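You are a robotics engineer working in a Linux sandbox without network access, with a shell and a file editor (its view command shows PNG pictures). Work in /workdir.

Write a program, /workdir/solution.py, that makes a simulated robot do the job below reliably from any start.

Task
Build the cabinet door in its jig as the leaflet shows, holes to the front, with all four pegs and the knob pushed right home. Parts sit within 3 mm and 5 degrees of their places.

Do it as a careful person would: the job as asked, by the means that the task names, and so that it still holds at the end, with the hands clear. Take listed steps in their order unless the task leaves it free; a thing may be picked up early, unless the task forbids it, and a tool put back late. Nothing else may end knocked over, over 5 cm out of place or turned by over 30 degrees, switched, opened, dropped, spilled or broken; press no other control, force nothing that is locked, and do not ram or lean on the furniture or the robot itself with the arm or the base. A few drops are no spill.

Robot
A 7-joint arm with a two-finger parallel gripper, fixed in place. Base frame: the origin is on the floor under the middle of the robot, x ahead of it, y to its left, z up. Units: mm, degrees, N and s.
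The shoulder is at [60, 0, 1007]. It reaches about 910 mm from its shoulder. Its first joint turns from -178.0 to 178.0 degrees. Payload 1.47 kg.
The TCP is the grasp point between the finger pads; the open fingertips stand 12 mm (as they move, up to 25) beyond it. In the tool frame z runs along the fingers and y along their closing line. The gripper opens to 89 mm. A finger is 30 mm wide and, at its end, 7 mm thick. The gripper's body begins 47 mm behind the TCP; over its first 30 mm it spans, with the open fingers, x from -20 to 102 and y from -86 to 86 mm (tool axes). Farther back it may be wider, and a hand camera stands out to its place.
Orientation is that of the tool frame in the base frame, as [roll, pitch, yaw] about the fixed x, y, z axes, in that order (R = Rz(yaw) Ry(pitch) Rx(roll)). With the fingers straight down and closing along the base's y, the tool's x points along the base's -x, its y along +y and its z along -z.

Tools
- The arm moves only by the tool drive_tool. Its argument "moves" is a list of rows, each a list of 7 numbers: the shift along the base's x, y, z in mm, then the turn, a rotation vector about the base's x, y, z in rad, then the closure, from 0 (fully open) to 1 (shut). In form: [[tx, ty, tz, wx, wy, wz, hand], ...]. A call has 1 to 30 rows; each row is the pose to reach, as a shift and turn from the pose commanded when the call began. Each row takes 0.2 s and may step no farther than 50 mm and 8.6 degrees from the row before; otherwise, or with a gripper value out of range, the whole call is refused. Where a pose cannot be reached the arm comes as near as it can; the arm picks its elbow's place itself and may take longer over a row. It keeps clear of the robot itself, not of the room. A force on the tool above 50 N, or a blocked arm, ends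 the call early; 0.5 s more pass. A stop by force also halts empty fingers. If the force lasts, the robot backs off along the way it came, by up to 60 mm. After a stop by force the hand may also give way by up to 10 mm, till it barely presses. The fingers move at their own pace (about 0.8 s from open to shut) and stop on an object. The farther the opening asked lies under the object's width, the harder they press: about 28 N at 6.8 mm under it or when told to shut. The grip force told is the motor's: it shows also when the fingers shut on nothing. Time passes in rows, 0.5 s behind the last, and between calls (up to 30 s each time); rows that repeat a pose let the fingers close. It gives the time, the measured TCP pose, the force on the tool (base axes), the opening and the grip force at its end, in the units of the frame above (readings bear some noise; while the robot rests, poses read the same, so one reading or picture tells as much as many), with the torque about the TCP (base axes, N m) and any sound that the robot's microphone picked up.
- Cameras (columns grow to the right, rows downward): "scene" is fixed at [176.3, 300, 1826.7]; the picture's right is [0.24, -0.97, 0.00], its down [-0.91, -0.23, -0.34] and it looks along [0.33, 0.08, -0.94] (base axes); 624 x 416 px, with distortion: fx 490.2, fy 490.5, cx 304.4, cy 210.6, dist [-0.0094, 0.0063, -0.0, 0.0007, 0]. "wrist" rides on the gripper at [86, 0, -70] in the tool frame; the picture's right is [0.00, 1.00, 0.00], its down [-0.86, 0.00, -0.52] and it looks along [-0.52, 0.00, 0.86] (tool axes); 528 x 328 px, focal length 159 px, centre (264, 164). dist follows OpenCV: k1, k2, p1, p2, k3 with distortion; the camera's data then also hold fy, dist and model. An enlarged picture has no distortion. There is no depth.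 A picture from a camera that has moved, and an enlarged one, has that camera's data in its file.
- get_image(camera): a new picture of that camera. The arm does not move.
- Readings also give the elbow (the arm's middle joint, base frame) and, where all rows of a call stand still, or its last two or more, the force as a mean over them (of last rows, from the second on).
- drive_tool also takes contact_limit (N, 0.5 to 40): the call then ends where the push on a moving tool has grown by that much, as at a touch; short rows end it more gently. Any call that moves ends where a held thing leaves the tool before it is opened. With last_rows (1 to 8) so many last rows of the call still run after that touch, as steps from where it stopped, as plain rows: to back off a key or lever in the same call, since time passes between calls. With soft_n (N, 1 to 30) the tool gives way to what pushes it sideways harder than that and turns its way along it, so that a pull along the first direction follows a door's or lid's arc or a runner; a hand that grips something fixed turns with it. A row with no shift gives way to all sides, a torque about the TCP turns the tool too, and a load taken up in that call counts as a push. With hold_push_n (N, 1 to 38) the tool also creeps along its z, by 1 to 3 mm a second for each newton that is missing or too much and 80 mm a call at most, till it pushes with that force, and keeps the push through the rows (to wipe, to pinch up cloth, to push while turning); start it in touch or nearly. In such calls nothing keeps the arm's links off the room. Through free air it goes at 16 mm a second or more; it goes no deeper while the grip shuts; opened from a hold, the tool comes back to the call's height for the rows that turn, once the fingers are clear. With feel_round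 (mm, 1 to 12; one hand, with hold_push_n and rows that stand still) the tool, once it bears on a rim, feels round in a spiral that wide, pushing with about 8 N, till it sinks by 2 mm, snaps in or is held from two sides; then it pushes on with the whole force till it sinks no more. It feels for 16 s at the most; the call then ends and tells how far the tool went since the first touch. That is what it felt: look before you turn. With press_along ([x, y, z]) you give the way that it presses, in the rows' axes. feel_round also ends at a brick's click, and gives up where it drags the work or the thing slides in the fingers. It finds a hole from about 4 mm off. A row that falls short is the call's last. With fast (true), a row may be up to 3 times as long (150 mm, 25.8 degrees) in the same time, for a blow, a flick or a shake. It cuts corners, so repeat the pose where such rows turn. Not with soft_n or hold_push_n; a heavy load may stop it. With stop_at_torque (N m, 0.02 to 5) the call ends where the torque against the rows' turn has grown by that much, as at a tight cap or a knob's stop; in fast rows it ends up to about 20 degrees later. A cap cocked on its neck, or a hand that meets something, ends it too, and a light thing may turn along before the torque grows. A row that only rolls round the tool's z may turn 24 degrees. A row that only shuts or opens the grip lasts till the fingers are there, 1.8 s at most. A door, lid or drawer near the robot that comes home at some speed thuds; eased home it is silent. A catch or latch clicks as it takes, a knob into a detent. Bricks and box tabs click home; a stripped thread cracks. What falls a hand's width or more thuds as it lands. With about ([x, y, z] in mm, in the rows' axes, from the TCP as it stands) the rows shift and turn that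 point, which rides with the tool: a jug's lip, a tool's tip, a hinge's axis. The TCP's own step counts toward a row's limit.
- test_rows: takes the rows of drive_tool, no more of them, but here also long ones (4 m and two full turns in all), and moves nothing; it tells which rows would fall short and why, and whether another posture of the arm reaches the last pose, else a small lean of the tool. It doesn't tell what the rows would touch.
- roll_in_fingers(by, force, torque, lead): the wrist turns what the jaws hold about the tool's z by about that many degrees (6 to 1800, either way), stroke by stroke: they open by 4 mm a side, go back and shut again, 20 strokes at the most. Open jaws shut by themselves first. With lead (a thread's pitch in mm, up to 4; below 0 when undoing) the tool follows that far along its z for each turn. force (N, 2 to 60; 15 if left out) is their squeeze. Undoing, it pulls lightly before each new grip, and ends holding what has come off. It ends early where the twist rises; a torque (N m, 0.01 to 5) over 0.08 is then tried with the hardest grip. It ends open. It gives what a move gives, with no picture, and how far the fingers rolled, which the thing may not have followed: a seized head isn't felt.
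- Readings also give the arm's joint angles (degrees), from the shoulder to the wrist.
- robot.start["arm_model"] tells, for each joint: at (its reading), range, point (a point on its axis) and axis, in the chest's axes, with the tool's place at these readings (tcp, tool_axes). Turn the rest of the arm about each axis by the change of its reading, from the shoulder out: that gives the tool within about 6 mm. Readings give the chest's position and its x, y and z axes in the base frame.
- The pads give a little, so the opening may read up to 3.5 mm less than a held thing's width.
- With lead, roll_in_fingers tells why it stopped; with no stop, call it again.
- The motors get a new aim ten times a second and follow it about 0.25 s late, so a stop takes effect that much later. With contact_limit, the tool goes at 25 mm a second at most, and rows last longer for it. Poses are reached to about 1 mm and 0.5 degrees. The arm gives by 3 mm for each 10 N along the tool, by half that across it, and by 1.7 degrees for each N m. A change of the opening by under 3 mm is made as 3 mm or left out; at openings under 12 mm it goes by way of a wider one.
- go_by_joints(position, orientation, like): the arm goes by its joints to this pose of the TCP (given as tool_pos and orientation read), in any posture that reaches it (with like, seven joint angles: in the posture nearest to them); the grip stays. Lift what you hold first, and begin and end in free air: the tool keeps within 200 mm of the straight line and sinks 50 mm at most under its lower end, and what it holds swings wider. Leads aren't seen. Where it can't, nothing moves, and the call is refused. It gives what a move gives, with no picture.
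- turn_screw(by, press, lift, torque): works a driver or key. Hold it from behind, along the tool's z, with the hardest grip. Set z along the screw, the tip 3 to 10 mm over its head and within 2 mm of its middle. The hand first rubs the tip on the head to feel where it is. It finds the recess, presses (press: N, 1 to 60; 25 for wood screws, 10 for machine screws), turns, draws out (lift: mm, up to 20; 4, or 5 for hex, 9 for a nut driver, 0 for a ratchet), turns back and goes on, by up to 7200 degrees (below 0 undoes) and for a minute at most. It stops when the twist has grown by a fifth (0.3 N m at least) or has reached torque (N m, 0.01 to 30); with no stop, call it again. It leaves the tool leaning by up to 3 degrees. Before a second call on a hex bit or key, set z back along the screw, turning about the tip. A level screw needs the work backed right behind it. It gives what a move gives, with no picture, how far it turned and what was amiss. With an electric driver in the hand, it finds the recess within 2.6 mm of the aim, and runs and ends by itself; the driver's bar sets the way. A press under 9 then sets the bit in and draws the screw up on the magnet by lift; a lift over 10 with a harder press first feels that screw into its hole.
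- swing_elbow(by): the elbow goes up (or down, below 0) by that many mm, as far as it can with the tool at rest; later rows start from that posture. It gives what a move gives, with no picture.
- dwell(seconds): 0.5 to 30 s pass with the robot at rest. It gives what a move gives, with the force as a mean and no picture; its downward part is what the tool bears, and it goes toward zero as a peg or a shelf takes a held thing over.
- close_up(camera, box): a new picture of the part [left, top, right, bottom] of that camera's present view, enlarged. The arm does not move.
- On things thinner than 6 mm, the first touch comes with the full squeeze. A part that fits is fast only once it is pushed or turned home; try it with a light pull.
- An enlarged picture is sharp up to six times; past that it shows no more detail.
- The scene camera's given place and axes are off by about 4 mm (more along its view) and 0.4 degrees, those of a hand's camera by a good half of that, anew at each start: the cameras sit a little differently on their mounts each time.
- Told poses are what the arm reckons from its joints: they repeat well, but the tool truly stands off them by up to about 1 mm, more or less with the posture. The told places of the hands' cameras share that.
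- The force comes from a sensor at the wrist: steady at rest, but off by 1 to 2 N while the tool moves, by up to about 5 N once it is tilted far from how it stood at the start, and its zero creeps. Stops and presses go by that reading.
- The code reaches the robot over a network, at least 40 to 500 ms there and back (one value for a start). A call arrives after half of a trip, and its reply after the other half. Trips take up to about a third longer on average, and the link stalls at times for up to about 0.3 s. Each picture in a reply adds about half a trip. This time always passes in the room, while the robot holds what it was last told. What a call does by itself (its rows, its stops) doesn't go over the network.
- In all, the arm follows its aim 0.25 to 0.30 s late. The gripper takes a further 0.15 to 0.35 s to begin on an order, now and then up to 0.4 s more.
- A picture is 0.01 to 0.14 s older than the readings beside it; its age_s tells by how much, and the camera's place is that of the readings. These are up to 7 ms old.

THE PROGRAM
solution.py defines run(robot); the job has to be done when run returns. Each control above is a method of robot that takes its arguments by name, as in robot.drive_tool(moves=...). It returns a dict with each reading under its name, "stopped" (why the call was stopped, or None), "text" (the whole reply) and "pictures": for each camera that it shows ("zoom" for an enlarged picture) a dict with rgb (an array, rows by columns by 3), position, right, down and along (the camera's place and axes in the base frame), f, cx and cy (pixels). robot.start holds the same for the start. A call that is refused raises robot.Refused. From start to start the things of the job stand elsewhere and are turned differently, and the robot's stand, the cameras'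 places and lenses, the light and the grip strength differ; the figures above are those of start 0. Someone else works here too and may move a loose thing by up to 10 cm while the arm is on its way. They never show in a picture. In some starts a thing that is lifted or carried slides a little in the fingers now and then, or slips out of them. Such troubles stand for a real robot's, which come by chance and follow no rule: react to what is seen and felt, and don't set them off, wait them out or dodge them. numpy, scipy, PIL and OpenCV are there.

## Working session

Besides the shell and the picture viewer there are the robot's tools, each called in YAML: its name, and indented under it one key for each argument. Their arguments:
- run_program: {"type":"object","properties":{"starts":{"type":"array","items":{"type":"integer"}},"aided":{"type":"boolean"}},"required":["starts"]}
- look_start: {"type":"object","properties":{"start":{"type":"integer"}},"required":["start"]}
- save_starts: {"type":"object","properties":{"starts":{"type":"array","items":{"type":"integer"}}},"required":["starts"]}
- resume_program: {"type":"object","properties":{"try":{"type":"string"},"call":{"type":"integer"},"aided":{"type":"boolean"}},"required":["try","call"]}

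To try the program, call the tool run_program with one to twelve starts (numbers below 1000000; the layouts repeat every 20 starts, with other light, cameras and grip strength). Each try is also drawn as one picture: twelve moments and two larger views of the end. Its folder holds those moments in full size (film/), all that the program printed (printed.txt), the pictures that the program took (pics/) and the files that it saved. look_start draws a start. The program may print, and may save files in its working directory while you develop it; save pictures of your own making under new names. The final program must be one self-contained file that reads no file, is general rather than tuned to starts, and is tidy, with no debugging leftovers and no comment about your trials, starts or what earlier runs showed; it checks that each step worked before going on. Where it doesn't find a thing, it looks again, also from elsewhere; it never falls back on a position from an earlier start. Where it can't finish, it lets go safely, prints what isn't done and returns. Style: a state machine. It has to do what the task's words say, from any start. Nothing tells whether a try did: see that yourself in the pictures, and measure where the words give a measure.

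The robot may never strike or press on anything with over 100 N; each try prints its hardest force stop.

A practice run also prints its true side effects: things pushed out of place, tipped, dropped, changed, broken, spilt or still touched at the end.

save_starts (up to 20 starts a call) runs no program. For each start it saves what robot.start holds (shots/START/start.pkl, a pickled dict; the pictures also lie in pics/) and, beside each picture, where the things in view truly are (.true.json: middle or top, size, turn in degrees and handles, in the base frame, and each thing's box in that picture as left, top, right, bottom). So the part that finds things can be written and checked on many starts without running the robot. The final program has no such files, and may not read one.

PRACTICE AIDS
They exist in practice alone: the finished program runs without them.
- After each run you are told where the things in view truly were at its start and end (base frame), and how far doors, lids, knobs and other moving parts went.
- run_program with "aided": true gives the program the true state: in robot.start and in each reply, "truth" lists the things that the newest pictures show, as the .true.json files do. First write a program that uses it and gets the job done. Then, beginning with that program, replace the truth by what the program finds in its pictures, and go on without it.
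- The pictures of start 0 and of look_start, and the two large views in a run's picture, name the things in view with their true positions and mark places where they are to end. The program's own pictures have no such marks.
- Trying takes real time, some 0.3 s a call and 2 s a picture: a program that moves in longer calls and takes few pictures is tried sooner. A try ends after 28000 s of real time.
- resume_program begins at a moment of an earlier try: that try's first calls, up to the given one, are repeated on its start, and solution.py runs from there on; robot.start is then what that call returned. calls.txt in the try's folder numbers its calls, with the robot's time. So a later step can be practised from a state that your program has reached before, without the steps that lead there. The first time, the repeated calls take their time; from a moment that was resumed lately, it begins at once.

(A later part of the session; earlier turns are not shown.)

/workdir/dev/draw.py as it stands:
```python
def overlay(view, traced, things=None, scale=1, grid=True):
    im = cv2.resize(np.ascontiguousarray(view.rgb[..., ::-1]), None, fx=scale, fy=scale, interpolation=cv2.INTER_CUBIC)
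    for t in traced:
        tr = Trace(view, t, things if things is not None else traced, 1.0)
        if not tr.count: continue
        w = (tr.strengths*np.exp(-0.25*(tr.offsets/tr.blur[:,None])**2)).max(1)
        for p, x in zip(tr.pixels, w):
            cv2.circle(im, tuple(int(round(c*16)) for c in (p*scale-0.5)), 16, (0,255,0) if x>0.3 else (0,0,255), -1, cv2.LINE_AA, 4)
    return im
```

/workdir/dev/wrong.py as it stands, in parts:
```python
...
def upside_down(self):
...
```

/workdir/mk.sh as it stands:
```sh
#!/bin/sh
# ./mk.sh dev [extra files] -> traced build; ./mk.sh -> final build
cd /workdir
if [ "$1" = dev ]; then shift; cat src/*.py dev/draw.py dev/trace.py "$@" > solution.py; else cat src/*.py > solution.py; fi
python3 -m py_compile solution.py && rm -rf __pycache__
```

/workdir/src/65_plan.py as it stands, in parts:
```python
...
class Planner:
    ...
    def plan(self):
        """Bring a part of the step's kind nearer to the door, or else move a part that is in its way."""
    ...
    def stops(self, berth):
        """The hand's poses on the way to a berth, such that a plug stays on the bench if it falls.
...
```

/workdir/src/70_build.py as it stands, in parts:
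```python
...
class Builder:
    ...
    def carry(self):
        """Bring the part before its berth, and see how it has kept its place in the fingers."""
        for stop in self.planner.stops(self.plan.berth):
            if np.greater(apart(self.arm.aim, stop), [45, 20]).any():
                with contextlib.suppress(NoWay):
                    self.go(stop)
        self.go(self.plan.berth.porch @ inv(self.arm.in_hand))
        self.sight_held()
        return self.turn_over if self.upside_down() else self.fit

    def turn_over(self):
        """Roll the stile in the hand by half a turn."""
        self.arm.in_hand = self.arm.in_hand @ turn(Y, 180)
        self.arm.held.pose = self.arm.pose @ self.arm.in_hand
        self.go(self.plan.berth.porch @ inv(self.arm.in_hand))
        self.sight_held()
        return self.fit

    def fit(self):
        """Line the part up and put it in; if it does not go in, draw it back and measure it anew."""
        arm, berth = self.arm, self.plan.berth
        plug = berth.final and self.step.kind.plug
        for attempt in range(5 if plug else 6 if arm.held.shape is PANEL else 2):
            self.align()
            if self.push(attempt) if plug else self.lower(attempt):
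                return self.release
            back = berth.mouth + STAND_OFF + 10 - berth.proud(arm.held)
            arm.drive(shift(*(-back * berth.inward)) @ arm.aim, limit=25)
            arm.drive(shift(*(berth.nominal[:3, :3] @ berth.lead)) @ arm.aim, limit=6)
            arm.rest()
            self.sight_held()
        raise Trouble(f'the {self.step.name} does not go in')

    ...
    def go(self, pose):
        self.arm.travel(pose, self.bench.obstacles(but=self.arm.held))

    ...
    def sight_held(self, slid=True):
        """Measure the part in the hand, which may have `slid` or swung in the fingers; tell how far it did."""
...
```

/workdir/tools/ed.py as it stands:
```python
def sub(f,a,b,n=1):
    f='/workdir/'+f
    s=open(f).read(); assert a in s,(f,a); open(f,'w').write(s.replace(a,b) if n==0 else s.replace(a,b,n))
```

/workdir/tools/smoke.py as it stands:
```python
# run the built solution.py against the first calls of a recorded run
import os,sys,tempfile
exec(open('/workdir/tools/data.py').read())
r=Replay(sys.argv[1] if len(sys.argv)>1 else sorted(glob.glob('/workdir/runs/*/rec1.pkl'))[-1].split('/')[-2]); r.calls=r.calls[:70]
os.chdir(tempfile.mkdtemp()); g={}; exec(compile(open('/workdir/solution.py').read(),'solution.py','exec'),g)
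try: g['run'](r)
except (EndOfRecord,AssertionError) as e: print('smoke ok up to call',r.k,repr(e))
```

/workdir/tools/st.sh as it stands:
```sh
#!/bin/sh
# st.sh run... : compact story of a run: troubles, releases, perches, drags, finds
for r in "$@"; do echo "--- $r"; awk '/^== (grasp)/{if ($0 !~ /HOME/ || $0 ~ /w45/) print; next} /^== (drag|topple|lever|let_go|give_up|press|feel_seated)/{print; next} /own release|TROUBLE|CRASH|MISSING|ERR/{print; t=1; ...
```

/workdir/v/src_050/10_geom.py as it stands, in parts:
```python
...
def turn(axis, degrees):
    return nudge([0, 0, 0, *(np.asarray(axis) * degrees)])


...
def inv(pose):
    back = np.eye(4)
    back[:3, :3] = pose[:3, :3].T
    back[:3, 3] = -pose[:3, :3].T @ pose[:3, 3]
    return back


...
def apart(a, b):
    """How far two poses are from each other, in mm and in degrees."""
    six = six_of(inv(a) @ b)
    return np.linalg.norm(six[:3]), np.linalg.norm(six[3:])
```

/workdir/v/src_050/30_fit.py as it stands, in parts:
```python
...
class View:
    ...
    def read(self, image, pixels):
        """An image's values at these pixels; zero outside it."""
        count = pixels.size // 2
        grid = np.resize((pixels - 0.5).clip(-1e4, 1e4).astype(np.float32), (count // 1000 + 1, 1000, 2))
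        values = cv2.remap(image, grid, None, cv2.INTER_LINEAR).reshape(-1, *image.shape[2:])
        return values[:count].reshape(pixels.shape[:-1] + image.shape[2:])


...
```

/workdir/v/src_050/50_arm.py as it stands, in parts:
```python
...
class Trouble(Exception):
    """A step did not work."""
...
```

```bash
cd /workdir; W=150 sh tools/st.sh 054_start2 054_start12 054_start6 054_start9 054_start1 | grep -v "found\|TRUE" | head -90; cat src/50_arm.py
```

```text
--- 054_start2
** own release of hinge stile at [13. -79. 60.]
** own release of knob stile at [15. -66. 60.]
 M030 confirm True 57/ 64 KNOB_STILE at [15.1 -58.9 22.5] d [-2.1 -0.2 0.2] [-0.4 0. -0.] ERR [-2.7 0.8 0.5]
== drag knob stile cpu 104 
--- 054_start12
** own release of hinge stile at [15. -77. 60.]
== grasp hinge stile cpu 69 grip w19 c60 gap 35 [0. 0. -1.] perch
== grasp right rail cpu 76 grip w45 c15 gap 61 [-0. 0.3 -0.95] HOME
 M030 sight 0.62 PANEL at [63.9 1.1 141.5] d [0. 0.2 1.8] [-0.1 0. -0.] ERR [0.1 0. 2.5] host [0.3 0.8 0.7 -0. 0. 0.] proud 1.3
** own release of knob stile at [12. -83. 60.]
 M033 confirm True 28/ 57 KNOB_STILE at [15.8 -52.8 22.5] d [3. 0.1 0.1] [-0.3 0. -0.1] ERR [3. -0.2 0.5]
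== drag knob stile cpu 133 
--- 054_start6
** own release of hinge stile at [17. -71. 59.]
== grasp hinge stile cpu 71 grip w19 c60 gap 35 [-0. 0. -1.] perch
!! TROUBLE the part has left the fingers
 M029 confirm False 5/ 0/ 0/ 0 0/ 0/ PANEL at [92.3 -48.2 49.5] d [0. 0. 0.] [0. 0. 0.] ERR [2. 45.6 25.5]
== grasp right panel cpu 145 grip w6 c57 gap 28 [-0.67 -0.26 -0.7] perch
!! TROUBLE a pose is out of reach
== let_go right panel cpu 147 
** own release of knob stile at [2. -75. 59.]
== drag knob stile cpu 195 
** own release: groove was judged rightly
== drag knob stile cpu 249 
** own release: groove was judged wrongly
== grasp knob stile cpu 293 grip w45 c45 gap 61 [-0. -0. -1.] perch
** own release: upside_down True [0. 3.]
!! TROUBLE a pose is out of reach
== grasp knob stile cpu 343 grip w45 c50 gap 61 [0.59 0. -0.81] perch
** own release: upside_down False [0. -3.]
--- 054_start9
** own release of hinge stile at [-20. -76. 60.]
== grasp hinge stile cpu 68 grip w19 c60 gap 35 [-0. 0. -1.] perch
** own release of knob stile at [-6. -80. 60.]
== drag knob stile cpu 109 
** own release: groove was judged rightly
== grasp knob stile cpu 135 grip w45 c45 gap 50 [-0. 0. -1.] perch
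** own release: upside_down True [0. 3.]
!! TROUBLE swing_elbow was refused: 400.4937378714603 is not a number from -400 to 400
 M041 confirm True 0/ 0 0/ 0/ 57 0/ 10 30/ 46 KNOB_STILE at [-9.1 -166.1 9.3] d [-9.1 -57. -0.1] [-0.4 -0. -0.7] ERR [10.9 0. 0.3]
 M042 confirm True 57/ 57 KNOB_STILE at [-9.1 -166. 9.6] d [0. 0.1 0.3] [0.1 0. 0.1] ERR [10.9 0.1 0.6]
== grasp knob stile cpu 190 grip w45 c50 gap 61 [-0.31 0. -0.95] perch
** own release: upside_down False [0. -3.]
--- 054_start1
** own release of hinge stile at [6. -65. 60.]
== grasp hinge stile cpu 70 grip w19 c60 gap 35 [-0. 0. -1.] perch
** own release of knob stile at [16. -84. 60.]
== drag knob stile cpu 114 
# ---------------------------------------------------------------------------
# Moving and looking
# ---------------------------------------------------------------------------

class Trouble(Exception):
    """A step did not work."""


class Slip(Trouble):
    """What the fingers held has left them."""


class NoWay(Trouble):
    """The hand can't get to a pose."""


class Limbs:
    """The arm in a posture, as a string of balls."""

    RADIUS = 62.0

    def __init__(self, kinematics, joints):
        self.tool, points, axes = kinematics.forward(joints)
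        forearm = points[4] - np.array([[300, 0], [170, 0], [70, 55], [0, 55]]) @ axes[4:6]
        knees = [points[1], points[3], *forearm, apply(self.tool, [0, 0, -270])]
        self.allowed = kinematics.allows(joints, points)
        self.centres = np.vstack([np.linspace(a, b, 4, endpoint=False) for a, b in zip(knees[1:], knees)])

    def clearance(self, things, enough):
        return min(thing.shape.distance(apply(inv(thing.pose), self.centres), enough + self.RADIUS)
                   for thing in things) - self.RADIUS


class Arm:
    """The robot's moves. `aim` is the pose commanded, `pose` the pose measured."""

    ROOM = 14.0         # the clearance kept on long ways
    STIFFNESS = 2.0     # N a mm, about
    CLUTTER = patch(shift(z=BENCH_TOP + 45), span(4000), span(4000))       # what may lie about unknown
    # Postures on the way: how much of the first joint's and of the others' turns is done, and how far it is raised.
    DETOURS = [None, (0.5, 0.5, 12), (0, 1, 0), (1, 0, 0), (0, 0.5, 20), (1, 0.5, 20)]

    def __init__(self, robot):
        self.robot, self.kinematics = robot, Kinematics(robot.start)
        self.held = None        # the thing in the fingers
        self.in_hand = None     # its pose in tool axes
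        self.snapped = False    # a snap has been heard
        self._note(robot.start)
        self.aim, self.closure = self.pose, 0.0
        self.readings = 1       # on how many readings the aim rests

    @property
    def grip(self):
        return Grip(inv(self.in_hand), self.gap)

    def call(self, control, **arguments):
        try:
            return getattr(self.robot, control)(**arguments)
        except self.robot.Refused as refusal:
            raise Trouble(f'{control} was refused: {refusal}') from None

    def _note(self, reply):
        self.pose = shift(*reply['tool_pos'])
        self.pose[:3, :3] = Rotation.from_euler('xyz', reply['orientation'], degrees=True).as_matrix()
        self.joints, self.force = np.array(reply['joint angles']), np.array(reply['ft_force'])
        self.gap = reply['finger_gap']
        if self.held:
            self.held.pose = self.pose @ self.in_hand

    def _arrive(self, reply, goal):
        """Take in a move's reply; tell whether the move ran to its end."""
        self._note(reply)
        self.snapped |= 'snap' in reply['text']
        touched = 'as much as was asked' in (reply['stopped'] or '')
        if self.held and (self.gap < 2 or 'left the tool' in reply['text']):
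            self.aim, self.readings, self.held = self.pose, 0, None
            raise Slip('the part has left the fingers')
        if touched:
            way = six_of(inv(self.aim) @ goal)
            share = six_of(inv(self.aim) @ self.pose)[:3] @ way[:3] / max(way[:3] @ way[:3], 1.0)
            self.aim, self.readings = self.aim @ nudge(share * way), 0
        elif reply['stopped'] or 'out of reach' in reply['text']:
            self.aim, self.readings = self.pose, 0
            raise Trouble(reply['stopped']) if reply['stopped'] else NoWay('a pose is out of reach')
        else:
            self.aim = goal
        return not touched

    def rest(self):
        """Take the aim, which shifts when the hand gives way to a touch, from how the tool stands in free air."""
        self.readings = min(self.readings + 1, 6)
        self.aim = self.aim @ nudge(six_of(inv(self.aim) @ self.pose) / self.readings)

    def follow(self, poses, limit=None):
        """Go through poses, one a row; False if a touch of `limit` N ended the move."""
        options = {'contact_limit': float(limit)} if limit else {}
        for some in np.array_split(poses, 1 + len(poses) // 25):
            rows = [[*(pose - self.aim)[:3, 3].tolist(), *np.radians(six_of(pose @ inv(self.aim))[3:]).tolist(),
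                     self.closure] for pose in some]
            if not self._arrive(self.call('drive_tool', moves=rows, **options), some[-1]):
                return False
        return True

    def drive(self, goal, pace=25.0, limit=None):
        """Go straight to a pose at `pace` mm a row."""
        distance, angle = apart(self.aim, goal)
        shares = np.linspace(0, 1, 2 + int(max(distance / pace, angle / 6)))[1:]
        return self.follow([self.aim @ nudge(share * six_of(inv(self.aim) @ goal)) for share in shares], limit)

    def shove(self, way, force, far, idle):
        """Push on by up to `far` mm till a force is felt, keeping to the line while the arm bends; then ease off.

        `idle` is the force read in free air. Tells whether the force was reached."""
        start, attitude, pushed = self.pose[:3, 3], turned_like(self.aim), False
        for _ in range(int(far / 2 + force)):
            gone, felt = self.pose[:3, 3] - start, self.force - idle
            pushed = -felt @ way >= force
            if pushed or gone @ way > far:
                break
            aside = np.cross(way, np.cross(0.8 * (felt / self.STIFFNESS - gone), way)).clip(-1.5, 1.5)
            ahead = np.clip((force + felt @ way) / self.STIFFNESS, 1.5, 3)
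            self.drive(shift(*(aside + ahead * way)) @ self.aim)
        self.drive(shift(*self.pose[:3, 3]) @ attitude, 5)
        return pushed

    def swing(self, first, last, straight):
        """Go from one stop (pose, joints) to the next, so that the joints come to stand as it says."""
        misses = [six_of(inv(self.kinematics.forward(joints)[0]) @ pose) for pose, joints in (first, last)]
        way = np.hstack([list(self.kinematics.way(first[1], last[1], 40, straight)), np.linspace(*misses, 40)])

        def poses(way):
            return [self.kinematics.forward(point[:7])[0] @ nudge(point[7:]) for point in way]

        rows = np.cumsum([0] + [max(np.divide(apart(a, b), [40, 7])) for a, b in itertools.pairwise(poses(way))])
        even = np.linspace(0, rows[-1], 2 + int(rows[-1]))[1:]
        self.follow(poses(np.transpose([np.interp(even, rows, column) for column in way.T])))

    def set_gap(self, gap):
        closure = float(np.clip(1 - gap / FULL_GAP, 0, 1))
        if closure != self.closure:
            self.closure = closure
            self.drive(self.aim)

    def narrow(self, gap, things):
        """Narrow the empty fingers, once they are clear of what may stand between them."""
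        def clear(pose):
            return hand_at(pose, gap).clearance(things, 8) >= 8

        if not clear(self.aim):
            self.drive(next(filter(clear, map(first, self._exits(self.aim, self.joints, things))), self.aim))
        self.set_gap(gap)

    def clearance(self, pose, things, enough):
        """The clearance of the hand and of what it holds at a pose, up to `enough`."""
        enough = hand_at(pose, self.gap).clearance(things, enough)
        return Thing(self.held.shape, pose @ self.in_hand).clearance(things, enough) if self.held else enough

    def _roomy(self, pose, things):
        """Whether the hand is well clear at a pose, and what it holds would be clear after sliding down."""
        return (self.clearance(pose, [self.CLUTTER, *things], self.ROOM) >= self.ROOM
                and not (self.held and self.clearance(shift(z=-25) @ pose, things, 0) < 0))

    def _exits(self, pose, joints, things):
        """The roomy stops (pose, joints) at a pose, straight above it, and above it toward the robot."""
        stops, least = [(pose, joints)], self.clearance(pose, things, 0.5) - 0.5
        for way in (Z, Z - 0.6 * unit(pose[:3, 3] * [1, 1, 0])):
            raised = joints
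            for rise in (25, 50, 85, 125, 170, 220, 280):
                above = shift(*(rise * way)) @ pose
                raised = self.kinematics.solve(above, raised, relax=False)
                if raised is None or self.clearance(above, things, 0) < least:
                    break
                stops.append((above, raised))
            else:
                break
        return [stop for stop in stops if self._roomy(stop[0], things)]

    def _swings_freely(self, first, last, straight, things):
        count = 3 + int(np.abs((last - first) * [3, 3, 2, 2, 1.5, 1.5, 1]).max() / 6)
        path = (Limbs(self.kinematics, joints) for joints in self.kinematics.way(first, last, count, straight))
        return all((limbs.allowed or not straight) and self._roomy(limbs.tool, things)
                   and limbs.clearance(things, self.ROOM) > self.ROOM - 0.1 for limbs in path)

    def _route(self, goal, things):
        """A free way to a pose: its stops (over its start, perhaps a detour, over its end), and if it is straight.

        What is held goes straight if it can, so as to stay over the bench."""
        ups = self._exits(self.aim, self.joints, things)
        postures = sorted(self.kinematics.postures(goal),
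                          key=lambda entry: entry[0] + np.abs(entry[1] - self.joints).max() / (30 if self.held else 70))
        for _, posture in postures:
            downs = self._exits(goal, posture, things)
            pairs = sorted(itertools.product(ups, downs), key=lambda pair: pair[0][0][2, 3] + pair[1][0][2, 3])
            manners = [(None, True)] * bool(self.held) + [(detour, False) for detour in self.DETOURS]
            for (detour, straight), (up, down) in itertools.product(manners, pairs):
                stops = [up, down]
                if detour:
                    slewed, bent, raised = detour
                    between = up[1] + np.r_[slewed, [bent] * 6] * (down[1] - up[1]) - raised * np.eye(7)[1]
                    stops.insert(1, (self.kinematics.forward(between)[0], between))
                if all(self._swings_freely(a[1], b[1], straight, things) for a, b in zip(stops, stops[1:])):
                    return stops, straight
        raise NoWay('there is no free way' if postures else 'a pose is out of reach')

    def _untangle(self):
        """If the shoulder has drifted till it stands turned round, turn it back, with the hand high over all things."""
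        bearing = heading(self.pose[:3, 3])
        if self.held or abs(self.joints[0] - bearing) + abs(self.joints[2]) < 225:
            return
        posture = [float(bearing), 0, 0, 88, 0, 92, 0]
        high = self.kinematics.forward(posture)[0]
        with contextlib.suppress(NoWay):
            self.drive(shift(z=(high - self.aim)[2, 3]) @ self.aim @ turn(Z, -self.joints[6] / 10), limit=12)
        if (high - self.pose)[2, 3] < 70:
            angles = Rotation.from_matrix(high[:3, :3]).as_euler('xyz', degrees=True).tolist()
            reply = self.call('go_by_joints', position=high[:3, 3].tolist(), orientation=angles, like=posture)
            self._arrive(reply, high)

    def travel(self, goal, things):
        """Go to a pose through free air: up, across and down, as low as things allow."""
        self._untangle()
        self.rest()
        stops, straight = self._route(goal, things)
        if apart(self.aim, stops[0][0])[0] > 1:
            self.drive(stops[0][0])
        for first, last in zip(stops, stops[1:]):
            self.swing(first, last, straight)
        planned, present = (self.kinematics.forward(joints)[1][3] for joints in (stops[-1][1], self.joints))
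        if np.linalg.norm(planned - present) > 50 and present[2] < planned[2]:
            with contextlib.suppress(NoWay):
                self._arrive(self.call('swing_elbow', by=float(planned[2] - present[2] + 10)), self.aim)
        self.rest()
        if apart(self.aim, goal)[0] > 2:
            self.drive(goal, 15)
            self.rest()


class Eyes:
    def __init__(self, robot, arm):
        self.arm = arm
        self.mounts = {'wrist': Mount(sees_arm=False), 'scene': Mount(sees_arm=True)}
        self.whole = {name: View(robot.start['pictures'][name], mount) for name, mount in self.mounts.items()}
        self.on_hand = inv(arm.pose) @ self.whole['wrist'].told
        self.calm = arm.pose    # where the arm is known to have come to rest

    def look(self, camera, points, border=8.0):
        """An enlarged picture of these points and `border` mm round them."""
        arm, whole = self.arm, self.whole[camera]
        if self.calm is not arm.pose:       # a picture is a little old, and might show the end of the last move
            time.sleep(0.3)
            self.calm = arm.pose
        if camera == 'wrist':
            whole.told = arm.pose @ self.on_hand
        pixels, depth = whole.project(np.asarray(points, float))
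        room = border * whole.focal[0] / np.maximum(depth[:, None], 50)
        low = (pixels - room).min(axis=0).clip(0, whole.size)
        high = (pixels + room).max(axis=0).clip(0, whole.size)
        half = whole.size / 2 * np.clip(((high - low) / whole.size).max(), 1 / 6, 0.99)
        middle = np.clip((low + high) / 2, half, whole.size - half)
        frame_box = np.r_[middle - half, middle + half].round().astype(int).tolist()
        picture = arm.call('close_up', camera=camera, box=frame_box)['pictures']['zoom']
        return View(picture, self.mounts[camera], hand_at(arm.pose, arm.gap))
```

```bash
cd /workdir && grep -n "upside_down True" runs/054_start9/log.txt; awk '/upside_down True/{f=1} f{print; n++} n>62{exit}' runs/054_start9/log.txt | sed 's/  */ /g' | cut -c1-190
```

```text
443:** own release: upside_down True [0. 3.]
** own release: upside_down True [0. 3.]
== turn_over knob stile cpu 135 
 #317 t681 drive n2 [ 0. 0. 25.] r0 -> [-42.1 -70.3 277.2] F [ 0 -1 -2] gap 44.7 sq27 
 TRUE knob stile [ -0.8 -49.5 277. ] y-0 t90
 #318 t685 drive n15 [ 47.4 -3.6 -13.8] r91 -> [ 5.7 -73.6 263.9] F [ 1 0 -2] gap 44.7 sq28 
 TRUE knob stile [ 10.5 -83.4 219. ] y-81 t129
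 #319 t689 drive n15 [ 36.2 3.8 -11.5] r102 -> [ 41.8 -70. 250.8] F [ 0 -1 -2] gap 44.7 sq27 
 TRUE knob stile [ -0.1 -50.2 250. ] y180 t90
!! TROUBLE swing_elbow was refused: 400.4937378714603 is not a number from -400 to 400
== recover knob stile cpu 136 
== carry knob stile cpu 136 
 #321 t697 drive n18 [ -3.1 -33.6 19.1] r121 -> [ 39.3 -103.9 270.6] F [ 0 -1 -2] gap 44.7 sq28 
 TRUE knob stile [ 57.9 -94. 230. ] y-23 t109
 #322 t701 drive n18 [ 3. 1.3 -1. ] r124 -> [ 41.3 -102.2 269.6] F [ 0 -1 -2] gap 44.7 sq28 
 TRUE knob stile [ 55.1 -58.7 277. ] y62 t140
 #323 t706 drive n17 [ 0.5 -8.2 7.2] r115 -> [ 41.6 -110.4 277. ] F [ 0 -1 -1] gap 44.7 sq28 
 TRUE knob stile [ 0.6 -110.3 257. ] y180 t180
 #324 t707 swing -> [ 41.8 -110.2 277.5] F [ 0 -1 -1] gap 44.7 sq27 [ 98 -14 -60 116 -13 72 -92]
 #325 t711 drive n15 [ 0. -0.1 -220.1] r0 -> [ 42.5 -110.9 57.1] F [ 0 -1 -1] gap 44.7 sq28 
 TRUE knob stile [ 1.3 -111. 37. ] y180 t180
 TRUE knob stile [ 1.3 -111. 36. ] y180 t180
 M037 sight 0.75 KNOB_STILE at [ 0.5 -110.5 36.6] d [0.1 0. 0.1] [ 0.1 -0.1 -0.6] err [-0.8 0.5 -0.4] host [-0.2 0.5 0.4 0.4 -0. 0. ] proud 27.6
== fit knob stile cpu 139 
 #328 t714 drive n1 [ -0.3 0.6 -20.6] r1 {'contact_limit': 6.0} -> [ 42.5 -110.2 36.2] F [ 0 0 -1] gap 44.7 sq28 
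 TRUE knob stile [ 1.3 -111. 16. ] y180 t180
 TRUE knob stile [ 1.3 -111. 15. ] y180 t180
 M038 sight 0.80 KNOB_STILE at [ 0.7 -110.7 15.7] d [ 0.1 -0.9 0.2] [0.1 0.1 0.4] err [-0.6 0.3 -0.3] host [-0. 0.6 0.3 0.4 0. 0. ] proud 6.7
 #331 t717 drive n1 [-0.1 0.8 -0. ] r0 {'contact_limit': 6.0} -> [ 42. -109.6 36.6] F [ 0 -1 -2] gap 44.7 sq28 
 TRUE knob stile [ 0.6 -110.3 16. ] y180 t180
 M039 sight 0.80 KNOB_STILE at [ 0.3 -110. 16.3] d [0. 0.1 0.2] [0.1 0.1 0. ] err [-0.4 0.3 0.3] host [-0.4 0.4 0.4 0.4 -0. 0. ] proud 7.3
 #334 t720 drive n1 [-0.4 -0.2 0. ] r0 {'contact_limit': 6.0} -> [ 42. -109.6 36.6] F [ 0 -1 -1] gap 44.7 sq28 
 #335 t722 drive n6 [ 0. -0. -7.7] r0 {'contact_limit': 5.0} -> [ 41.3 -108.9 29.9] F [ 1 -1 1] gap 44.7 sq28 
 TRUE knob stile [ -0.1 -109.6 10. ] y180 t180
== release knob stile cpu 140 
 #336 t723 drive n1 [0. 0. 0.] r0 -> [ 41.5 -109.2 28.7] F [ 0 -1 0] gap 60.3 sq0 
 #337 t725 drive n5 [-0.1 -0.3 60. ] r0 -> [ 41.7 -109.8 88.6] F [ 0 -1 0] gap 60.3 sq0 
== look_around knob stile cpu 140 
 #338 t729 drive n14 [ -1.5 -10.2 221.3] r93 -> [ 40.5 -120.2 310.8] F [ 0 -1 0] gap 60.3 sq0 
 #339 t730 swing -> [ 40. -119.8 310.1] F [ 0 -1 0] gap 60.3 sq0 [ 54 -29 -22 137 -8 45 -8]
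 #340 t732 drive n1 [0. 0. 0.] r0 -> [ 39.7 -119.8 309.9] F [ 0 -1 0] gap 88.5 sq0 
 #344 t736 drive n5 [-40. 140. 10.] r25 -> [ -0. 20.3 319.5] F [ 0 -1 0] gap 88.5 sq0 
 #347 t742 drive n19 [-120. -250.1 -64.8] r131 -> [-120.3 -230.2 255. ] F [0 0 0] gap 88.5 sq0 
 #350 t748 drive n19 [176.9 51.9 5.8] r131 -> [ 56.9 -177.7 261.4] F [ 0 -1 0] gap 88.5 sq0 
 #351 t753 drive n19 [243.2 -51.8 -5.8] r131 -> [ 300.1 -229.7 254.8] F [0 0 0] gap 88.5 sq0 
 M040 stock 6 mounts [array([ 1.4, -0.7, 0.5, -0.1, -0.1, 0.3]), array([ 2.5, -5.5, 0.6, -0.2, -0.5, -0.3])] 
 found KNOB_STILE 0.74 [ 0. -109. 9. 0. -127. -127.] err ?
== approach knob stile cpu 154 
 #356 t787 drive n1 [0. 0. 0.] r0 -> [ 300. -229.6 255.1] F [ 0 -1 0] gap 61.5 sq0 
 #357 t790 drive n10 [-321.5 120.2 -165.5] r40 -> [ -20.7 -109.8 89.4] F [ 0 -1 0] gap 61.5 sq0 
 TRUE knob stile [ -6.5 -130.1 9. ] y180 t180
 TRUE knob stile [ -19.9 -166.1 9. ] y180 t180
 M041 confirm True 0/ 0 0/ 0/ 57 0/ 10 30/ 46 KNOB_STILE at [ -9.1 -166.1 9.3] d [ -9.1 -57. -0.1] [-0.4 -0. -0.7] ERR [10.9 0. 0.3]
 #359 t802 drive n2 [ -9.4 -56.2 -0.1] r1 -> [ -31.3 -166.1 89.3] F [ 0 -1 0] gap 61.5 sq0 
 M042 confirm True 57/ 57 KNOB_STILE at [ -9.1 -166. 9.6] d [0. 0.1 0.3] [0.1 0. 0.1] ERR [10.9 0.1 0.6]
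== grasp knob stile cpu 190 grip w45 c50 gap 61 [-0.31 0. -0.95] perch
 #361 t812 drive n1 [0.1 0. 0.3] r0 -> [ -31.2 -165.6 89.2] F [ 0 -2 -1] gap 61.5 sq0 
 #362 t815 drive n3 [-18.6 0.1 -57.1] r0 {'contact_limit': 8.0} -> [ -49.5 -165.8 32.5] F [ 0 -1 0] gap 61.5 sq0 
 #363 t817 drive n1 [0. 0. 0.] r0 -> [ -49.1 -166. 32.6] F [ 0 -2 -1] gap 44.7 sq28 
 TRUE knob stile [ -19.9 -166.1 10. ] y180 t180
 #364 t820 drive n2 [ 0. 0. 35.] r0 {'contact_limit': 38.0} -> [ -48.8 -166.3 68.3] F [ 0 -1 -2] gap 44.7 sq28 
 TRUE knob stile [ -19.2 -166.8 45. ] y180 t180
== carry knob stile cpu 190 
 #365 t821 drive n3 [ 0. -0. 50.] r0 -> [ -49.1 -166.2 118. ] F [ 0 -1 -2] gap 44.7 sq28 
```

```bash
cd /workdir && python3 - <<'E'
exec(open('tools/ed.py').read())
sub('src/70_build.py','''        for stop in self.planner.stops(self.plan.berth):
            if np.greater(apart(self.arm.aim, stop), [45, 20]).any():
                with contextlib.suppress(NoWay):
                    self.go(stop)
        self.go(self.plan.berth.porch @ inv(self.arm.in_hand))
        self.sight_held()
        return self.turn_over if self.upside_down() else self.fit

    def turn_over(self):
        """Roll the stile in the hand by half a turn."""
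        self.arm.in_hand = self.arm.in_hand @ turn(Y, 180)
        self.arm.held.pose = self.arm.pose @ self.arm.in_hand
        self.go(self.plan.berth.porch @ inv(self.arm.in_hand))
        self.sight_held()
        return self.fit
''','''        arm, berth = self.arm, self.plan.berth
        for stop in self.planner.stops(berth):
            if np.greater(apart(arm.aim, stop), [45, 20]).any():
                with contextlib.suppress(NoWay):
                    self.go(stop)
        self.go(berth.porch @ inv(arm.in_hand))
        self.sight_held()
        if self.upside_down():
            arm.in_hand, arm.held.pose = arm.in_hand @ turn(Y, 180), arm.held.pose @ turn(Y, 180)
            raise Trouble('the stile is upside down in the fingers')
        return self.fit
''')
sub('src/50_arm.py','''by=float(planned[2] - present[2] + 10))''','''by=float(min(planned[2] - present[2] + 10, 400)))''')
E
awk 'length>120' src/*.py; grep -n "WRONG\|turn_over" tools/*.py dev/*.py | head; sed -i "/_wrap('turn_over')/d" dev/wrong.py
WRONG=1 sh tools/msome.sh /tmp/r w0 w1 w2 w3 w4 w5 w6 x0 x1 x2 x3 x4 x5 x6
```

```text
tools/fake.py:56:        w=os.environ.get('WRONG') and self.arm.held.shape in STILES and self.plan.start[2,1]>.5 and abs(self.arm.held.pose[2,2])>.7 and 'TUR' not in self.out
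tools/jigs.py:24:            b.find_jig(); d,a=apart(b.bench.jig.pose,J); out.append('%s %.2f %.0f %.0f'%('ok' if d<10 and a<3 else 'WRONG',max(rs[-10:]),d,a))
dev/wrong.py:43:_wrap('turn_over')
w 0 L0 44s OK knob stile [16 -165 10] low-165 KNO P|TUR|LOO|KNO P|KNO carry:
w 1 L1 55s OK knob stile [12 -138 10] low-138 KNO P|TUR|LOO|KNO P|KNO carry:
w 2 L2 59s OK knob stile [6 -132 10] low-132 KNO P|TUR|LOO|KNO P|KNO carry:
w 3 L3 48s OK knob stile [16 -95 10] low-126 KNO P|TUR|LOO|KNO P|KNO carry:
w 4 L4 52s OK knob stile [1 -162 10] low-162 KNO P|TUR|LOO|KNO P|KNO carry:
w 5 L5 60s OK knob stile [22 -125 10] low-125 KNO P|TUR|LOO|KNO P|KNO carry:
x 0 L0 22s OK hinge stile [-12 -92 10] low-95 HIN P|TUR|LOO|HIN P|HIN carry:
w 6 L6 57s OK knob stile [9 -165 10] low-166 KNO P|TUR|LOO|KNO P|KNO carry:
x 1 L1 25s OK hinge stile [6 -114 10] low-114 HIN P|TUR|LOO|HIN P|HIN carry:
x 2 L2 25s OK hinge stile [-19 -86 10] low-95 HIN P|TUR|LOO|HIN P|HIN carry:
x 3 L3 27s OK hinge stile [-10 -93 10] low-95 HIN P|TUR|LOO|HIN P|HIN carry:
x 4 L4 21s OK hinge stile [12 -85 10] low-95 HIN P|TUR|LOO|HIN P|HIN carry:
x 5 L5 27s OK hinge stile [13 -102 10] low-102 HIN P|TUR|LOO|HIN P|HIN carry:
x 6 L6 23s OK hinge stile [-24 -81 10] low-81 HIN P|TUR|LOO|HIN P|HIN carry:
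```

```bash
cd /workdir && ./mk.sh dev && OMP_NUM_THREADS=1 timeout 550 python3 tools/smoke.py 028_start148 2>&1 | tail -2; ./mk.sh && cp solution.py v/solution_055.py && rm -rf v/src_055 && cp -r src v/src_055 && python3 -m pyflakes solution.py 2>&1 | head; wc solution.py; head -40 solution.py; df -h /workdir | tail -1
```

```text
smoke ok up to call 70 EndOfRecord()
python3.13: No module named pyflakes
  2389  14906 124643 solution.py
"""Build the cabinet door in its jig: hinge stile, rails, panels, knob stile, pegs, knob.

Each thing on the bench is a known shape whose pose is found by colour and measured by its edges in the pictures.
`Planner` chooses a grip and a place for the next part; `Builder`, a state machine, carries that out and checks it.
"""

import contextlib
import copy
import functools
import itertools
import time
from dataclasses import dataclass, replace

import cv2
import numpy as np
from scipy import linalg, ndimage
from scipy.spatial import ConvexHull
from scipy.spatial.transform import Rotation


# ---------------------------------------------------------------------------
# Poses: 4 x 4 matrices, in mm; angles in degrees
# ---------------------------------------------------------------------------

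X, Y, Z = np.eye(3)


def shift(x=0.0, y=0.0, z=0.0):
    pose = np.eye(4)
    pose[:3, 3] = x, y, z
    return pose


def turn(axis, degrees):
    return nudge([0, 0, 0, *(np.asarray(axis) * degrees)])


def nudge(six):
    """The pose of a shift (first three) and a rotation vector (last three)."""
    pose = shift(*six[:3])
/dev/vda        252G   30G   52G  37% /
```

run_program:
  starts: [427,428,429,430,431,432,433,434,435]

```text
start 427: the program ran to its end; ended at 1365 s after 695 calls; force stops 0; side effects: shk peg on the floor; picture: runs/055_start427/film.png
truly, at the start (base frame, mm): hinge stile middle [414.0, 295.0, 762.0], turned -43.0 degrees; knob stile middle [356.0, 277.0, 762.0], turned -42.0 degrees; end rail middle [177.0, 453.0, 829.0], turned -45.0 degrees; middle rail middle [233.0, 509.0, 829.0], turned -45.0 degrees; end rail middle [290.0, 566.0, 829.0], turned 135.0 degrees; door panel middle [601.0, 163.0, 808.0], turned -45.0 degrees; door panel middle [650.0, 212.0, 808.0], turned -45.0 degrees; square peg middle [501.0, 129.0, 766.0], turned -41.0 degrees; square peg middle [521.0, 108.0, 766.0], turned -41.0 degrees; square peg middle [548.0, 81.0, 766.0], turned -45.0 degrees; square peg middle [576.0, 53.0, 766.0], turned -45.0 degrees; wooden knob middle [680.0, -44.0, 751.0], turned 29.0 degrees
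truly, at the end (base frame, mm): hinge stile middle [448.0, 378.0, 802.0], turned -45.0 degrees; knob stile middle [448.0, 379.0, 957.0], turned -45.0 degrees; end rail middle [358.0, 469.0, 880.0], turned -45.0 degrees; middle rail middle [449.0, 378.0, 880.0], turned -45.0 degrees; end rail middle [538.0, 289.0, 880.0], turned 135.0 degrees; door panel middle [403.0, 424.0, 879.0], turned -45.0 degrees; door panel middle [493.0, 333.0, 879.0], turned -45.0 degrees; square peg middle [351.0, 462.0, 950.0], turned -45.0 degrees; square peg middle [351.0, 461.0, 810.0], turned 135.0 degrees; square peg middle [531.0, 281.0, 810.0], turned -45.0 degrees; wooden knob middle [680.0, -44.0, 751.0], turned 29.0 degrees
fit: the left panel does not go in
carry: the part has left the fingers
Not done: upper right peg, knob

start 428: the program ran to its end; ended at 700 s after 407 calls; force stops 0; side effects: none; picture: runs/055_start428/film.png
truly, at the start (base frame, mm): hinge stile middle [380.0, 312.0, 762.0], turned -53.0 degrees; knob stile middle [320.0, 278.0, 762.0], turned -42.0 degrees; end rail middle [177.0, 453.0, 829.0], turned -45.0 degrees; middle rail middle [233.0, 509.0, 829.0], turned -45.0 degrees; end rail middle [290.0, 566.0, 829.0], turned 135.0 degrees; door panel middle [601.0, 163.0, 808.0], turned -45.0 degrees; door panel middle [650.0, 212.0, 808.0], turned -45.0 degrees; square peg middle [489.0, 145.0, 766.0], turned -46.0 degrees; square peg middle [508.0, 124.0, 766.0], turned -49.0 degrees; square peg middle [541.0, 91.0, 766.0], turned -41.0 degrees; square peg middle [576.0, 53.0, 766.0], turned -45.0 degrees; wooden knob middle [614.0, 16.0, 772.0], turned -45.0 degrees
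truly, at the end (base frame, mm): hinge stile middle [448.0, 378.0, 802.0], turned -45.0 degrees; knob stile middle [448.0, 379.0, 957.0], turned -45.0 degrees; end rail middle [358.0, 469.0, 880.0], turned -45.0 degrees; middle rail middle [448.0, 379.0, 880.0], turned -45.0 degrees; end rail middle [538.0, 289.0, 880.0], turned 135.0 degrees; door panel middle [403.0, 424.0, 879.0], turned -45.0 degrees; door panel middle [493.0, 333.0, 879.0], turned -45.0 degrees; square peg middle [531.0, 281.0, 950.0], turned -45.0 degrees; square peg middle [351.0, 462.0, 950.0], turned -45.0 degrees; square peg middle [350.0, 461.0, 810.0], turned 135.0 degrees; square peg middle [531.0, 281.0, 810.0], turned -45.0 degrees; wooden knob middle [485.0, 317.0, 961.0], turned -45.0 degrees
The door is built.

start 429: the program ran to its end; ended at 684 s after 428 calls; force stops 0; side effects: none; picture: runs/055_start429/film.png
truly, at the start (base frame, mm): hinge stile middle [388.0, 302.0, 762.0], turned -46.0 degrees; knob stile middle [394.0, 234.0, 762.0], turned -45.0 degrees; end rail middle [212.0, 417.0, 829.0], turned -45.0 degrees; middle rail middle [269.0, 474.0, 829.0], turned -45.0 degrees; end rail middle [325.0, 530.0, 829.0], turned 135.0 degrees; door panel middle [636.0, 127.0, 808.0], turned -45.0 degrees; door panel middle [686.0, 177.0, 808.0], turned -45.0 degrees; square peg middle [525.0, 110.0, 766.0], turned -67.0 degrees; square peg middle [559.0, 65.0, 766.0], turned -48.0 degrees; square peg middle [591.0, 39.0, 766.0], turned -41.0 degrees; square peg middle [612.0, 18.0, 766.0], turned -45.0 degrees; wooden knob middle [688.0, -80.0, 751.0], turned 138.0 degrees
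truly, at the end (base frame, mm): hinge stile middle [484.0, 343.0, 802.0], turned -45.0 degrees; knob stile middle [484.0, 343.0, 957.0], turned -45.0 degrees; end rail middle [394.0, 433.0, 880.0], turned -45.0 degrees; middle rail middle [484.0, 343.0, 880.0], turned -45.0 degrees; end rail middle [574.0, 253.0, 880.0], turned 135.0 degrees; door panel middle [438.0, 388.0, 879.0], turned -45.0 degrees; door panel middle [529.0, 298.0, 879.0], turned -45.0 degrees; square peg middle [567.0, 245.0, 950.0], turned 135.0 degrees; square peg middle [386.0, 426.0, 810.0], turned -45.0 degrees; square peg middle [386.0, 426.0, 950.0], turned -45.0 degrees; square peg middle [567.0, 245.0, 810.0], turned -45.0 degrees; wooden knob middle [521.0, 281.0, 961.0], turned 135.0 degrees
look_around: the racks were not found
The door is built.

start 430: the program ran to its end; ended at 630 s after 420 calls; force stops 0; side effects: none; picture: runs/055_start430/film.png
truly, at the start (base frame, mm): hinge stile middle [519.0, 43.0, 762.0], turned -90.0 degrees; knob stile middle [422.0, 65.0, 762.0], turned -92.0 degrees; end rail middle [445.0, 295.0, 829.0], turned -90.0 degrees; middle rail middle [525.0, 295.0, 829.0], turned -90.0 degrees; end rail middle [605.0, 295.0, 829.0], turned 90.0 degrees; door panel middle [540.0, -210.0, 808.0], turned -90.0 degrees; door panel middle [610.0, -210.0, 808.0], turned -90.0 degrees; square peg middle [444.0, -139.0, 766.0], turned -90.0 degrees; square peg middle [447.0, -175.0, 766.0], turned -94.0 degrees; square peg middle [444.0, -211.0, 766.0], turned -99.0 degrees; square peg middle [441.0, -281.0, 766.0], turned -91.0 degrees; wooden knob middle [439.0, -394.0, 751.0], turned 8.0 degrees
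truly, at the end (base frame, mm): hinge stile middle [585.0, 50.0, 802.0], turned -90.0 degrees; knob stile middle [585.0, 51.0, 957.0], turned -90.0 degrees; end rail middle [585.0, 178.0, 880.0], turned -90.0 degrees; middle rail middle [585.0, 50.0, 880.0], turned -90.0 degrees; end rail middle [585.0, -77.0, 880.0], turned 90.0 degrees; door panel middle [585.0, 114.0, 879.0], turned -90.0 degrees; door panel middle [584.0, -14.0, 879.0], turned -90.0 degrees; square peg middle [574.0, -78.0, 810.0], turned -90.0 degrees; square peg middle [574.0, 177.0, 810.0], turned 90.0 degrees; square peg middle [574.0, 178.0, 950.0], turned -90.0 degrees; square peg middle [574.0, -77.0, 950.0], turned -90.0 degrees; wooden knob middle [567.0, -19.0, 961.0], turned -90.0 degrees
The door is built.

start 431: the program ran to its end; ended at 873 s after 506 calls; force stops 0; side effects: none; picture: runs/055_start431/film.png
truly, at the start (base frame, mm): hinge stile middle [375.0, 238.0, 762.0], turned -45.0 degrees; knob stile middle [305.0, 213.0, 762.0], turned -43.0 degrees; end rail middle [177.0, 382.0, 829.0], turned -45.0 degrees; middle rail middle [233.0, 438.0, 829.0], turned -45.0 degrees; end rail middle [290.0, 495.0, 829.0], turned 135.0 degrees; door panel middle [601.0, 92.0, 808.0], turned -45.0 degrees; door panel middle [651.0, 141.0, 808.0], turned -45.0 degrees; square peg middle [491.0, 67.0, 766.0], turned -45.0 degrees; square peg middle [518.0, 43.0, 766.0], turned -54.0 degrees; square peg middle [556.0, 4.0, 766.0], turned -55.0 degrees; square peg middle [576.0, -18.0, 766.0], turned -45.0 degrees; wooden knob middle [664.0, -106.0, 751.0], turned 59.0 degrees
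truly, at the end (base frame, mm): hinge stile middle [449.0, 307.0, 802.0], turned -45.0 degrees; knob stile middle [449.0, 308.0, 957.0], turned -45.0 degrees; end rail middle [358.0, 398.0, 880.0], turned -45.0 degrees; middle rail middle [449.0, 308.0, 880.0], turned -45.0 degrees; end rail middle [539.0, 217.0, 880.0], turned 135.0 degrees; door panel middle [404.0, 352.0, 879.0], turned -45.0 degrees; door panel middle [494.0, 262.0, 879.0], turned -45.0 degrees; square peg middle [531.0, 210.0, 810.0], turned -45.0 degrees; square peg middle [532.0, 210.0, 950.0], turned -136.0 degrees; square peg middle [351.0, 391.0, 950.0], turned -45.0 degrees; square peg middle [351.0, 390.0, 810.0], turned -45.0 degrees; wooden knob middle [485.0, 245.0, 961.0], turned -45.0 degrees
carry: the part has left the fingers
carry: the part has left the fingers
The door is built.

start 432: the program ran to its end; ended at 807 s after 459 calls; force stops 0; side effects: none; picture: runs/055_start432/film.png
truly, at the start (base frame, mm): hinge stile middle [531.0, 331.0, 762.0], turned -41.0 degrees; knob stile middle [463.0, 247.0, 762.0], turned -48.0 degrees; end rail middle [318.0, 453.0, 829.0], turned -45.0 degrees; middle rail middle [375.0, 509.0, 829.0], turned -45.0 degrees; end rail middle [431.0, 566.0, 829.0], turned 135.0 degrees; door panel middle [742.0, 163.0, 808.0], turned -45.0 degrees; door panel middle [792.0, 212.0, 808.0], turned -45.0 degrees; square peg middle [630.0, 138.0, 766.0], turned -48.0 degrees; square peg middle [661.0, 110.0, 766.0], turned -45.0 degrees; square peg middle [692.0, 77.0, 766.0], turned -51.0 degrees; square peg middle [720.0, 53.0, 766.0], turned -44.0 degrees; wooden knob middle [818.0, -41.0, 751.0], turned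 37.0 degrees
truly, at the end (base frame, mm): hinge stile middle [590.0, 378.0, 802.0], turned -45.0 degrees; knob stile middle [591.0, 378.0, 957.0], turned -45.0 degrees; end rail middle [500.0, 468.0, 880.0], turned -45.0 degrees; middle rail middle [590.0, 378.0, 880.0], turned -45.0 degrees; end rail middle [681.0, 288.0, 880.0], turned 135.0 degrees; door panel middle [545.0, 423.0, 879.0], turned -45.0 degrees; door panel middle [635.0, 333.0, 879.0], turned -45.0 degrees; square peg middle [492.0, 461.0, 810.0], turned -45.0 degrees; square peg middle [673.0, 280.0, 810.0], turned -45.0 degrees; square peg middle [493.0, 460.0, 950.0], turned -44.0 degrees; square peg middle [674.0, 280.0, 950.0], turned -45.0 degrees; wooden knob middle [627.0, 316.0, 961.0], turned -45.0 degrees
look_around: the racks were not found
carry: the part has left the fingers
The door is built.

start 433: the program ran to its end; ended at 748 s after 439 calls; force stops 0; side effects: none; picture: runs/055_start433/film.png
truly, at the start (base frame, mm): hinge stile middle [343.0, 344.0, 762.0], turned -43.0 degrees; knob stile middle [278.0, 289.0, 762.0], turned -50.0 degrees; end rail middle [141.0, 488.0, 829.0], turned -45.0 degrees; middle rail middle [198.0, 545.0, 829.0], turned -45.0 degrees; end rail middle [254.0, 601.0, 829.0], turned 135.0 degrees; door panel middle [566.0, 198.0, 808.0], turned -45.0 degrees; door panel middle [615.0, 248.0, 808.0], turned -45.0 degrees; square peg middle [451.0, 176.0, 766.0], turned -50.0 degrees; square peg middle [484.0, 145.0, 766.0], turned -45.0 degrees; square peg middle [507.0, 122.0, 766.0], turned -53.0 degrees; square peg middle [532.0, 103.0, 766.0], turned -47.0 degrees; wooden knob middle [612.0, -2.0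, 751.0], turned -12.0 degrees
truly, at the end (base frame, mm): hinge stile middle [413.0, 414.0, 802.0], turned -45.0 degrees; knob stile middle [413.0, 414.0, 957.0], turned -45.0 degrees; end rail middle [323.0, 504.0, 880.0], turned -45.0 degrees; middle rail middle [413.0, 414.0, 880.0], turned -45.0 degrees; end rail middle [504.0, 323.0, 880.0], turned 135.0 degrees; door panel middle [368.0, 459.0, 879.0], turned -45.0 degrees; door panel middle [458.0, 368.0, 879.0], turned -45.0 degrees; square peg middle [315.0, 496.0, 810.0], turned -45.0 degrees; square peg middle [315.0, 497.0, 950.0], turned 135.0 degrees; square peg middle [496.0, 316.0, 950.0], turned -45.0 degrees; square peg middle [496.0, 316.0, 810.0], turned -45.0 degrees; wooden knob middle [450.0, 352.0, 961.0], turned 135.0 degrees
carry: the part has left the fingers
The door is built.

start 434: the program ran to its end; ended at 904 s after 484 calls; force stops 0; side effects: none; picture: runs/055_start434/film.png
truly, at the start (base frame, mm): hinge stile middle [522.0, 332.0, 762.0], turned -40.0 degrees; knob stile middle [491.0, 266.0, 762.0], turned -42.0 degrees; end rail middle [318.0, 453.0, 829.0], turned -45.0 degrees; middle rail middle [375.0, 509.0, 829.0], turned -45.0 degrees; end rail middle [431.0, 566.0, 829.0], turned 135.0 degrees; door panel middle [742.0, 163.0, 808.0], turned -45.0 degrees; door panel middle [792.0, 212.0, 808.0], turned -45.0 degrees; square peg middle [633.0, 138.0, 766.0], turned -45.0 degrees; square peg middle [649.0, 116.0, 766.0], turned -45.0 degrees; square peg middle [689.0, 81.0, 766.0], turned -45.0 degrees; square peg middle [708.0, 61.0, 766.0], turned -45.0 degrees; wooden knob middle [788.0, -9.0, 751.0], turned 180.0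 degrees
truly, at the end (base frame, mm): hinge stile middle [590.0, 378.0, 802.0], turned -45.0 degrees; knob stile middle [590.0, 378.0, 957.0], turned -45.0 degrees; end rail middle [500.0, 468.0, 880.0], turned -45.0 degrees; middle rail middle [590.0, 378.0, 880.0], turned -45.0 degrees; end rail middle [680.0, 288.0, 880.0], turned 135.0 degrees; door panel middle [545.0, 423.0, 879.0], turned -45.0 degrees; door panel middle [635.0, 333.0, 879.0], turned -45.0 degrees; square peg middle [673.0, 280.0, 810.0], turned -44.0 degrees; square peg middle [492.0, 461.0, 810.0], turned -45.0 degrees; square peg middle [492.0, 461.0, 950.0], turned -45.0 degrees; square peg middle [673.0, 281.0, 950.0], turned -45.0 degrees; wooden knob middle [627.0, 316.0, 961.0], turned -46.0 degrees
carry: the right rail is not seen in the fingers
carry: the part has left the fingers
The door is built.

start 435: the program ran to its end; ended at 741 s after 449 calls; force stops 0; side effects: none; picture: runs/055_start435/film.png
truly, at the start (base frame, mm): hinge stile middle [394.0, 250.0, 762.0], turned -49.0 degrees; knob stile middle [322.0, 188.0, 762.0], turned -43.0 degrees; end rail middle [177.0, 382.0, 829.0], turned -45.0 degrees; middle rail middle [233.0, 438.0, 829.0], turned -45.0 degrees; end rail middle [290.0, 495.0, 829.0], turned 135.0 degrees; door panel middle [601.0, 92.0, 808.0], turned -45.0 degrees; door panel middle [651.0, 142.0, 808.0], turned -45.0 degrees; square peg middle [487.0, 76.0, 766.0], turned -53.0 degrees; square peg middle [511.0, 45.0, 766.0], turned -40.0 degrees; square peg middle [542.0, 16.0, 766.0], turned -40.0 degrees; square peg middle [576.0, -18.0, 766.0], turned -45.0 degrees; wooden knob middle [614.0, -55.0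, 772.0], turned -45.0 degrees
truly, at the end (base frame, mm): hinge stile middle [448.0, 308.0, 802.0], turned -45.0 degrees; knob stile middle [449.0, 308.0, 957.0], turned -45.0 degrees; end rail middle [359.0, 398.0, 880.0], turned -45.0 degrees; middle rail middle [448.0, 308.0, 880.0], turned -45.0 degrees; end rail middle [539.0, 218.0, 880.0], turned 135.0 degrees; door panel middle [403.0, 353.0, 879.0], turned -45.0 degrees; door panel middle [493.0, 263.0, 879.0], turned -45.0 degrees; square peg middle [532.0, 210.0, 950.0], turned -45.0 degrees; square peg middle [351.0, 390.0, 950.0], turned -44.0 degrees; square peg middle [351.0, 390.0, 810.0], turned 135.0 degrees; square peg middle [531.0, 210.0, 810.0], turned -45.0 degrees; wooden knob middle [486.0, 245.0, 961.0], turned -45.0 degrees
The door is built.
```

```bash
cd /workdir; ls runs/055_start427 runs/055_start427/film; wc -l runs/055_start427/calls.txt; grep -n "left the" runs/055_start427/calls.txt | cut -c1-300; sed -n 1,5p runs/055_start427/calls.txt | cut -c1-300
```

```text
runs/055_start427:
calls.txt
film
film.png
pics
printed.txt
solution.py

runs/055_start427/film:
00_0s.png
01_36s.png
02_108s.png
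03_174s.png
04_245s.png
05_342s.png
06_473s.png
07_654s.png
08_849s.png
09_1045s.png
10_1224s.png
11_1365s.png
695 runs/055_start427/calls.txt
1 5.7 s drive_tool
2 6.5 s close_up
3 9.7 s drive_tool
4 10.6 s close_up
5 11.3 s close_up
```

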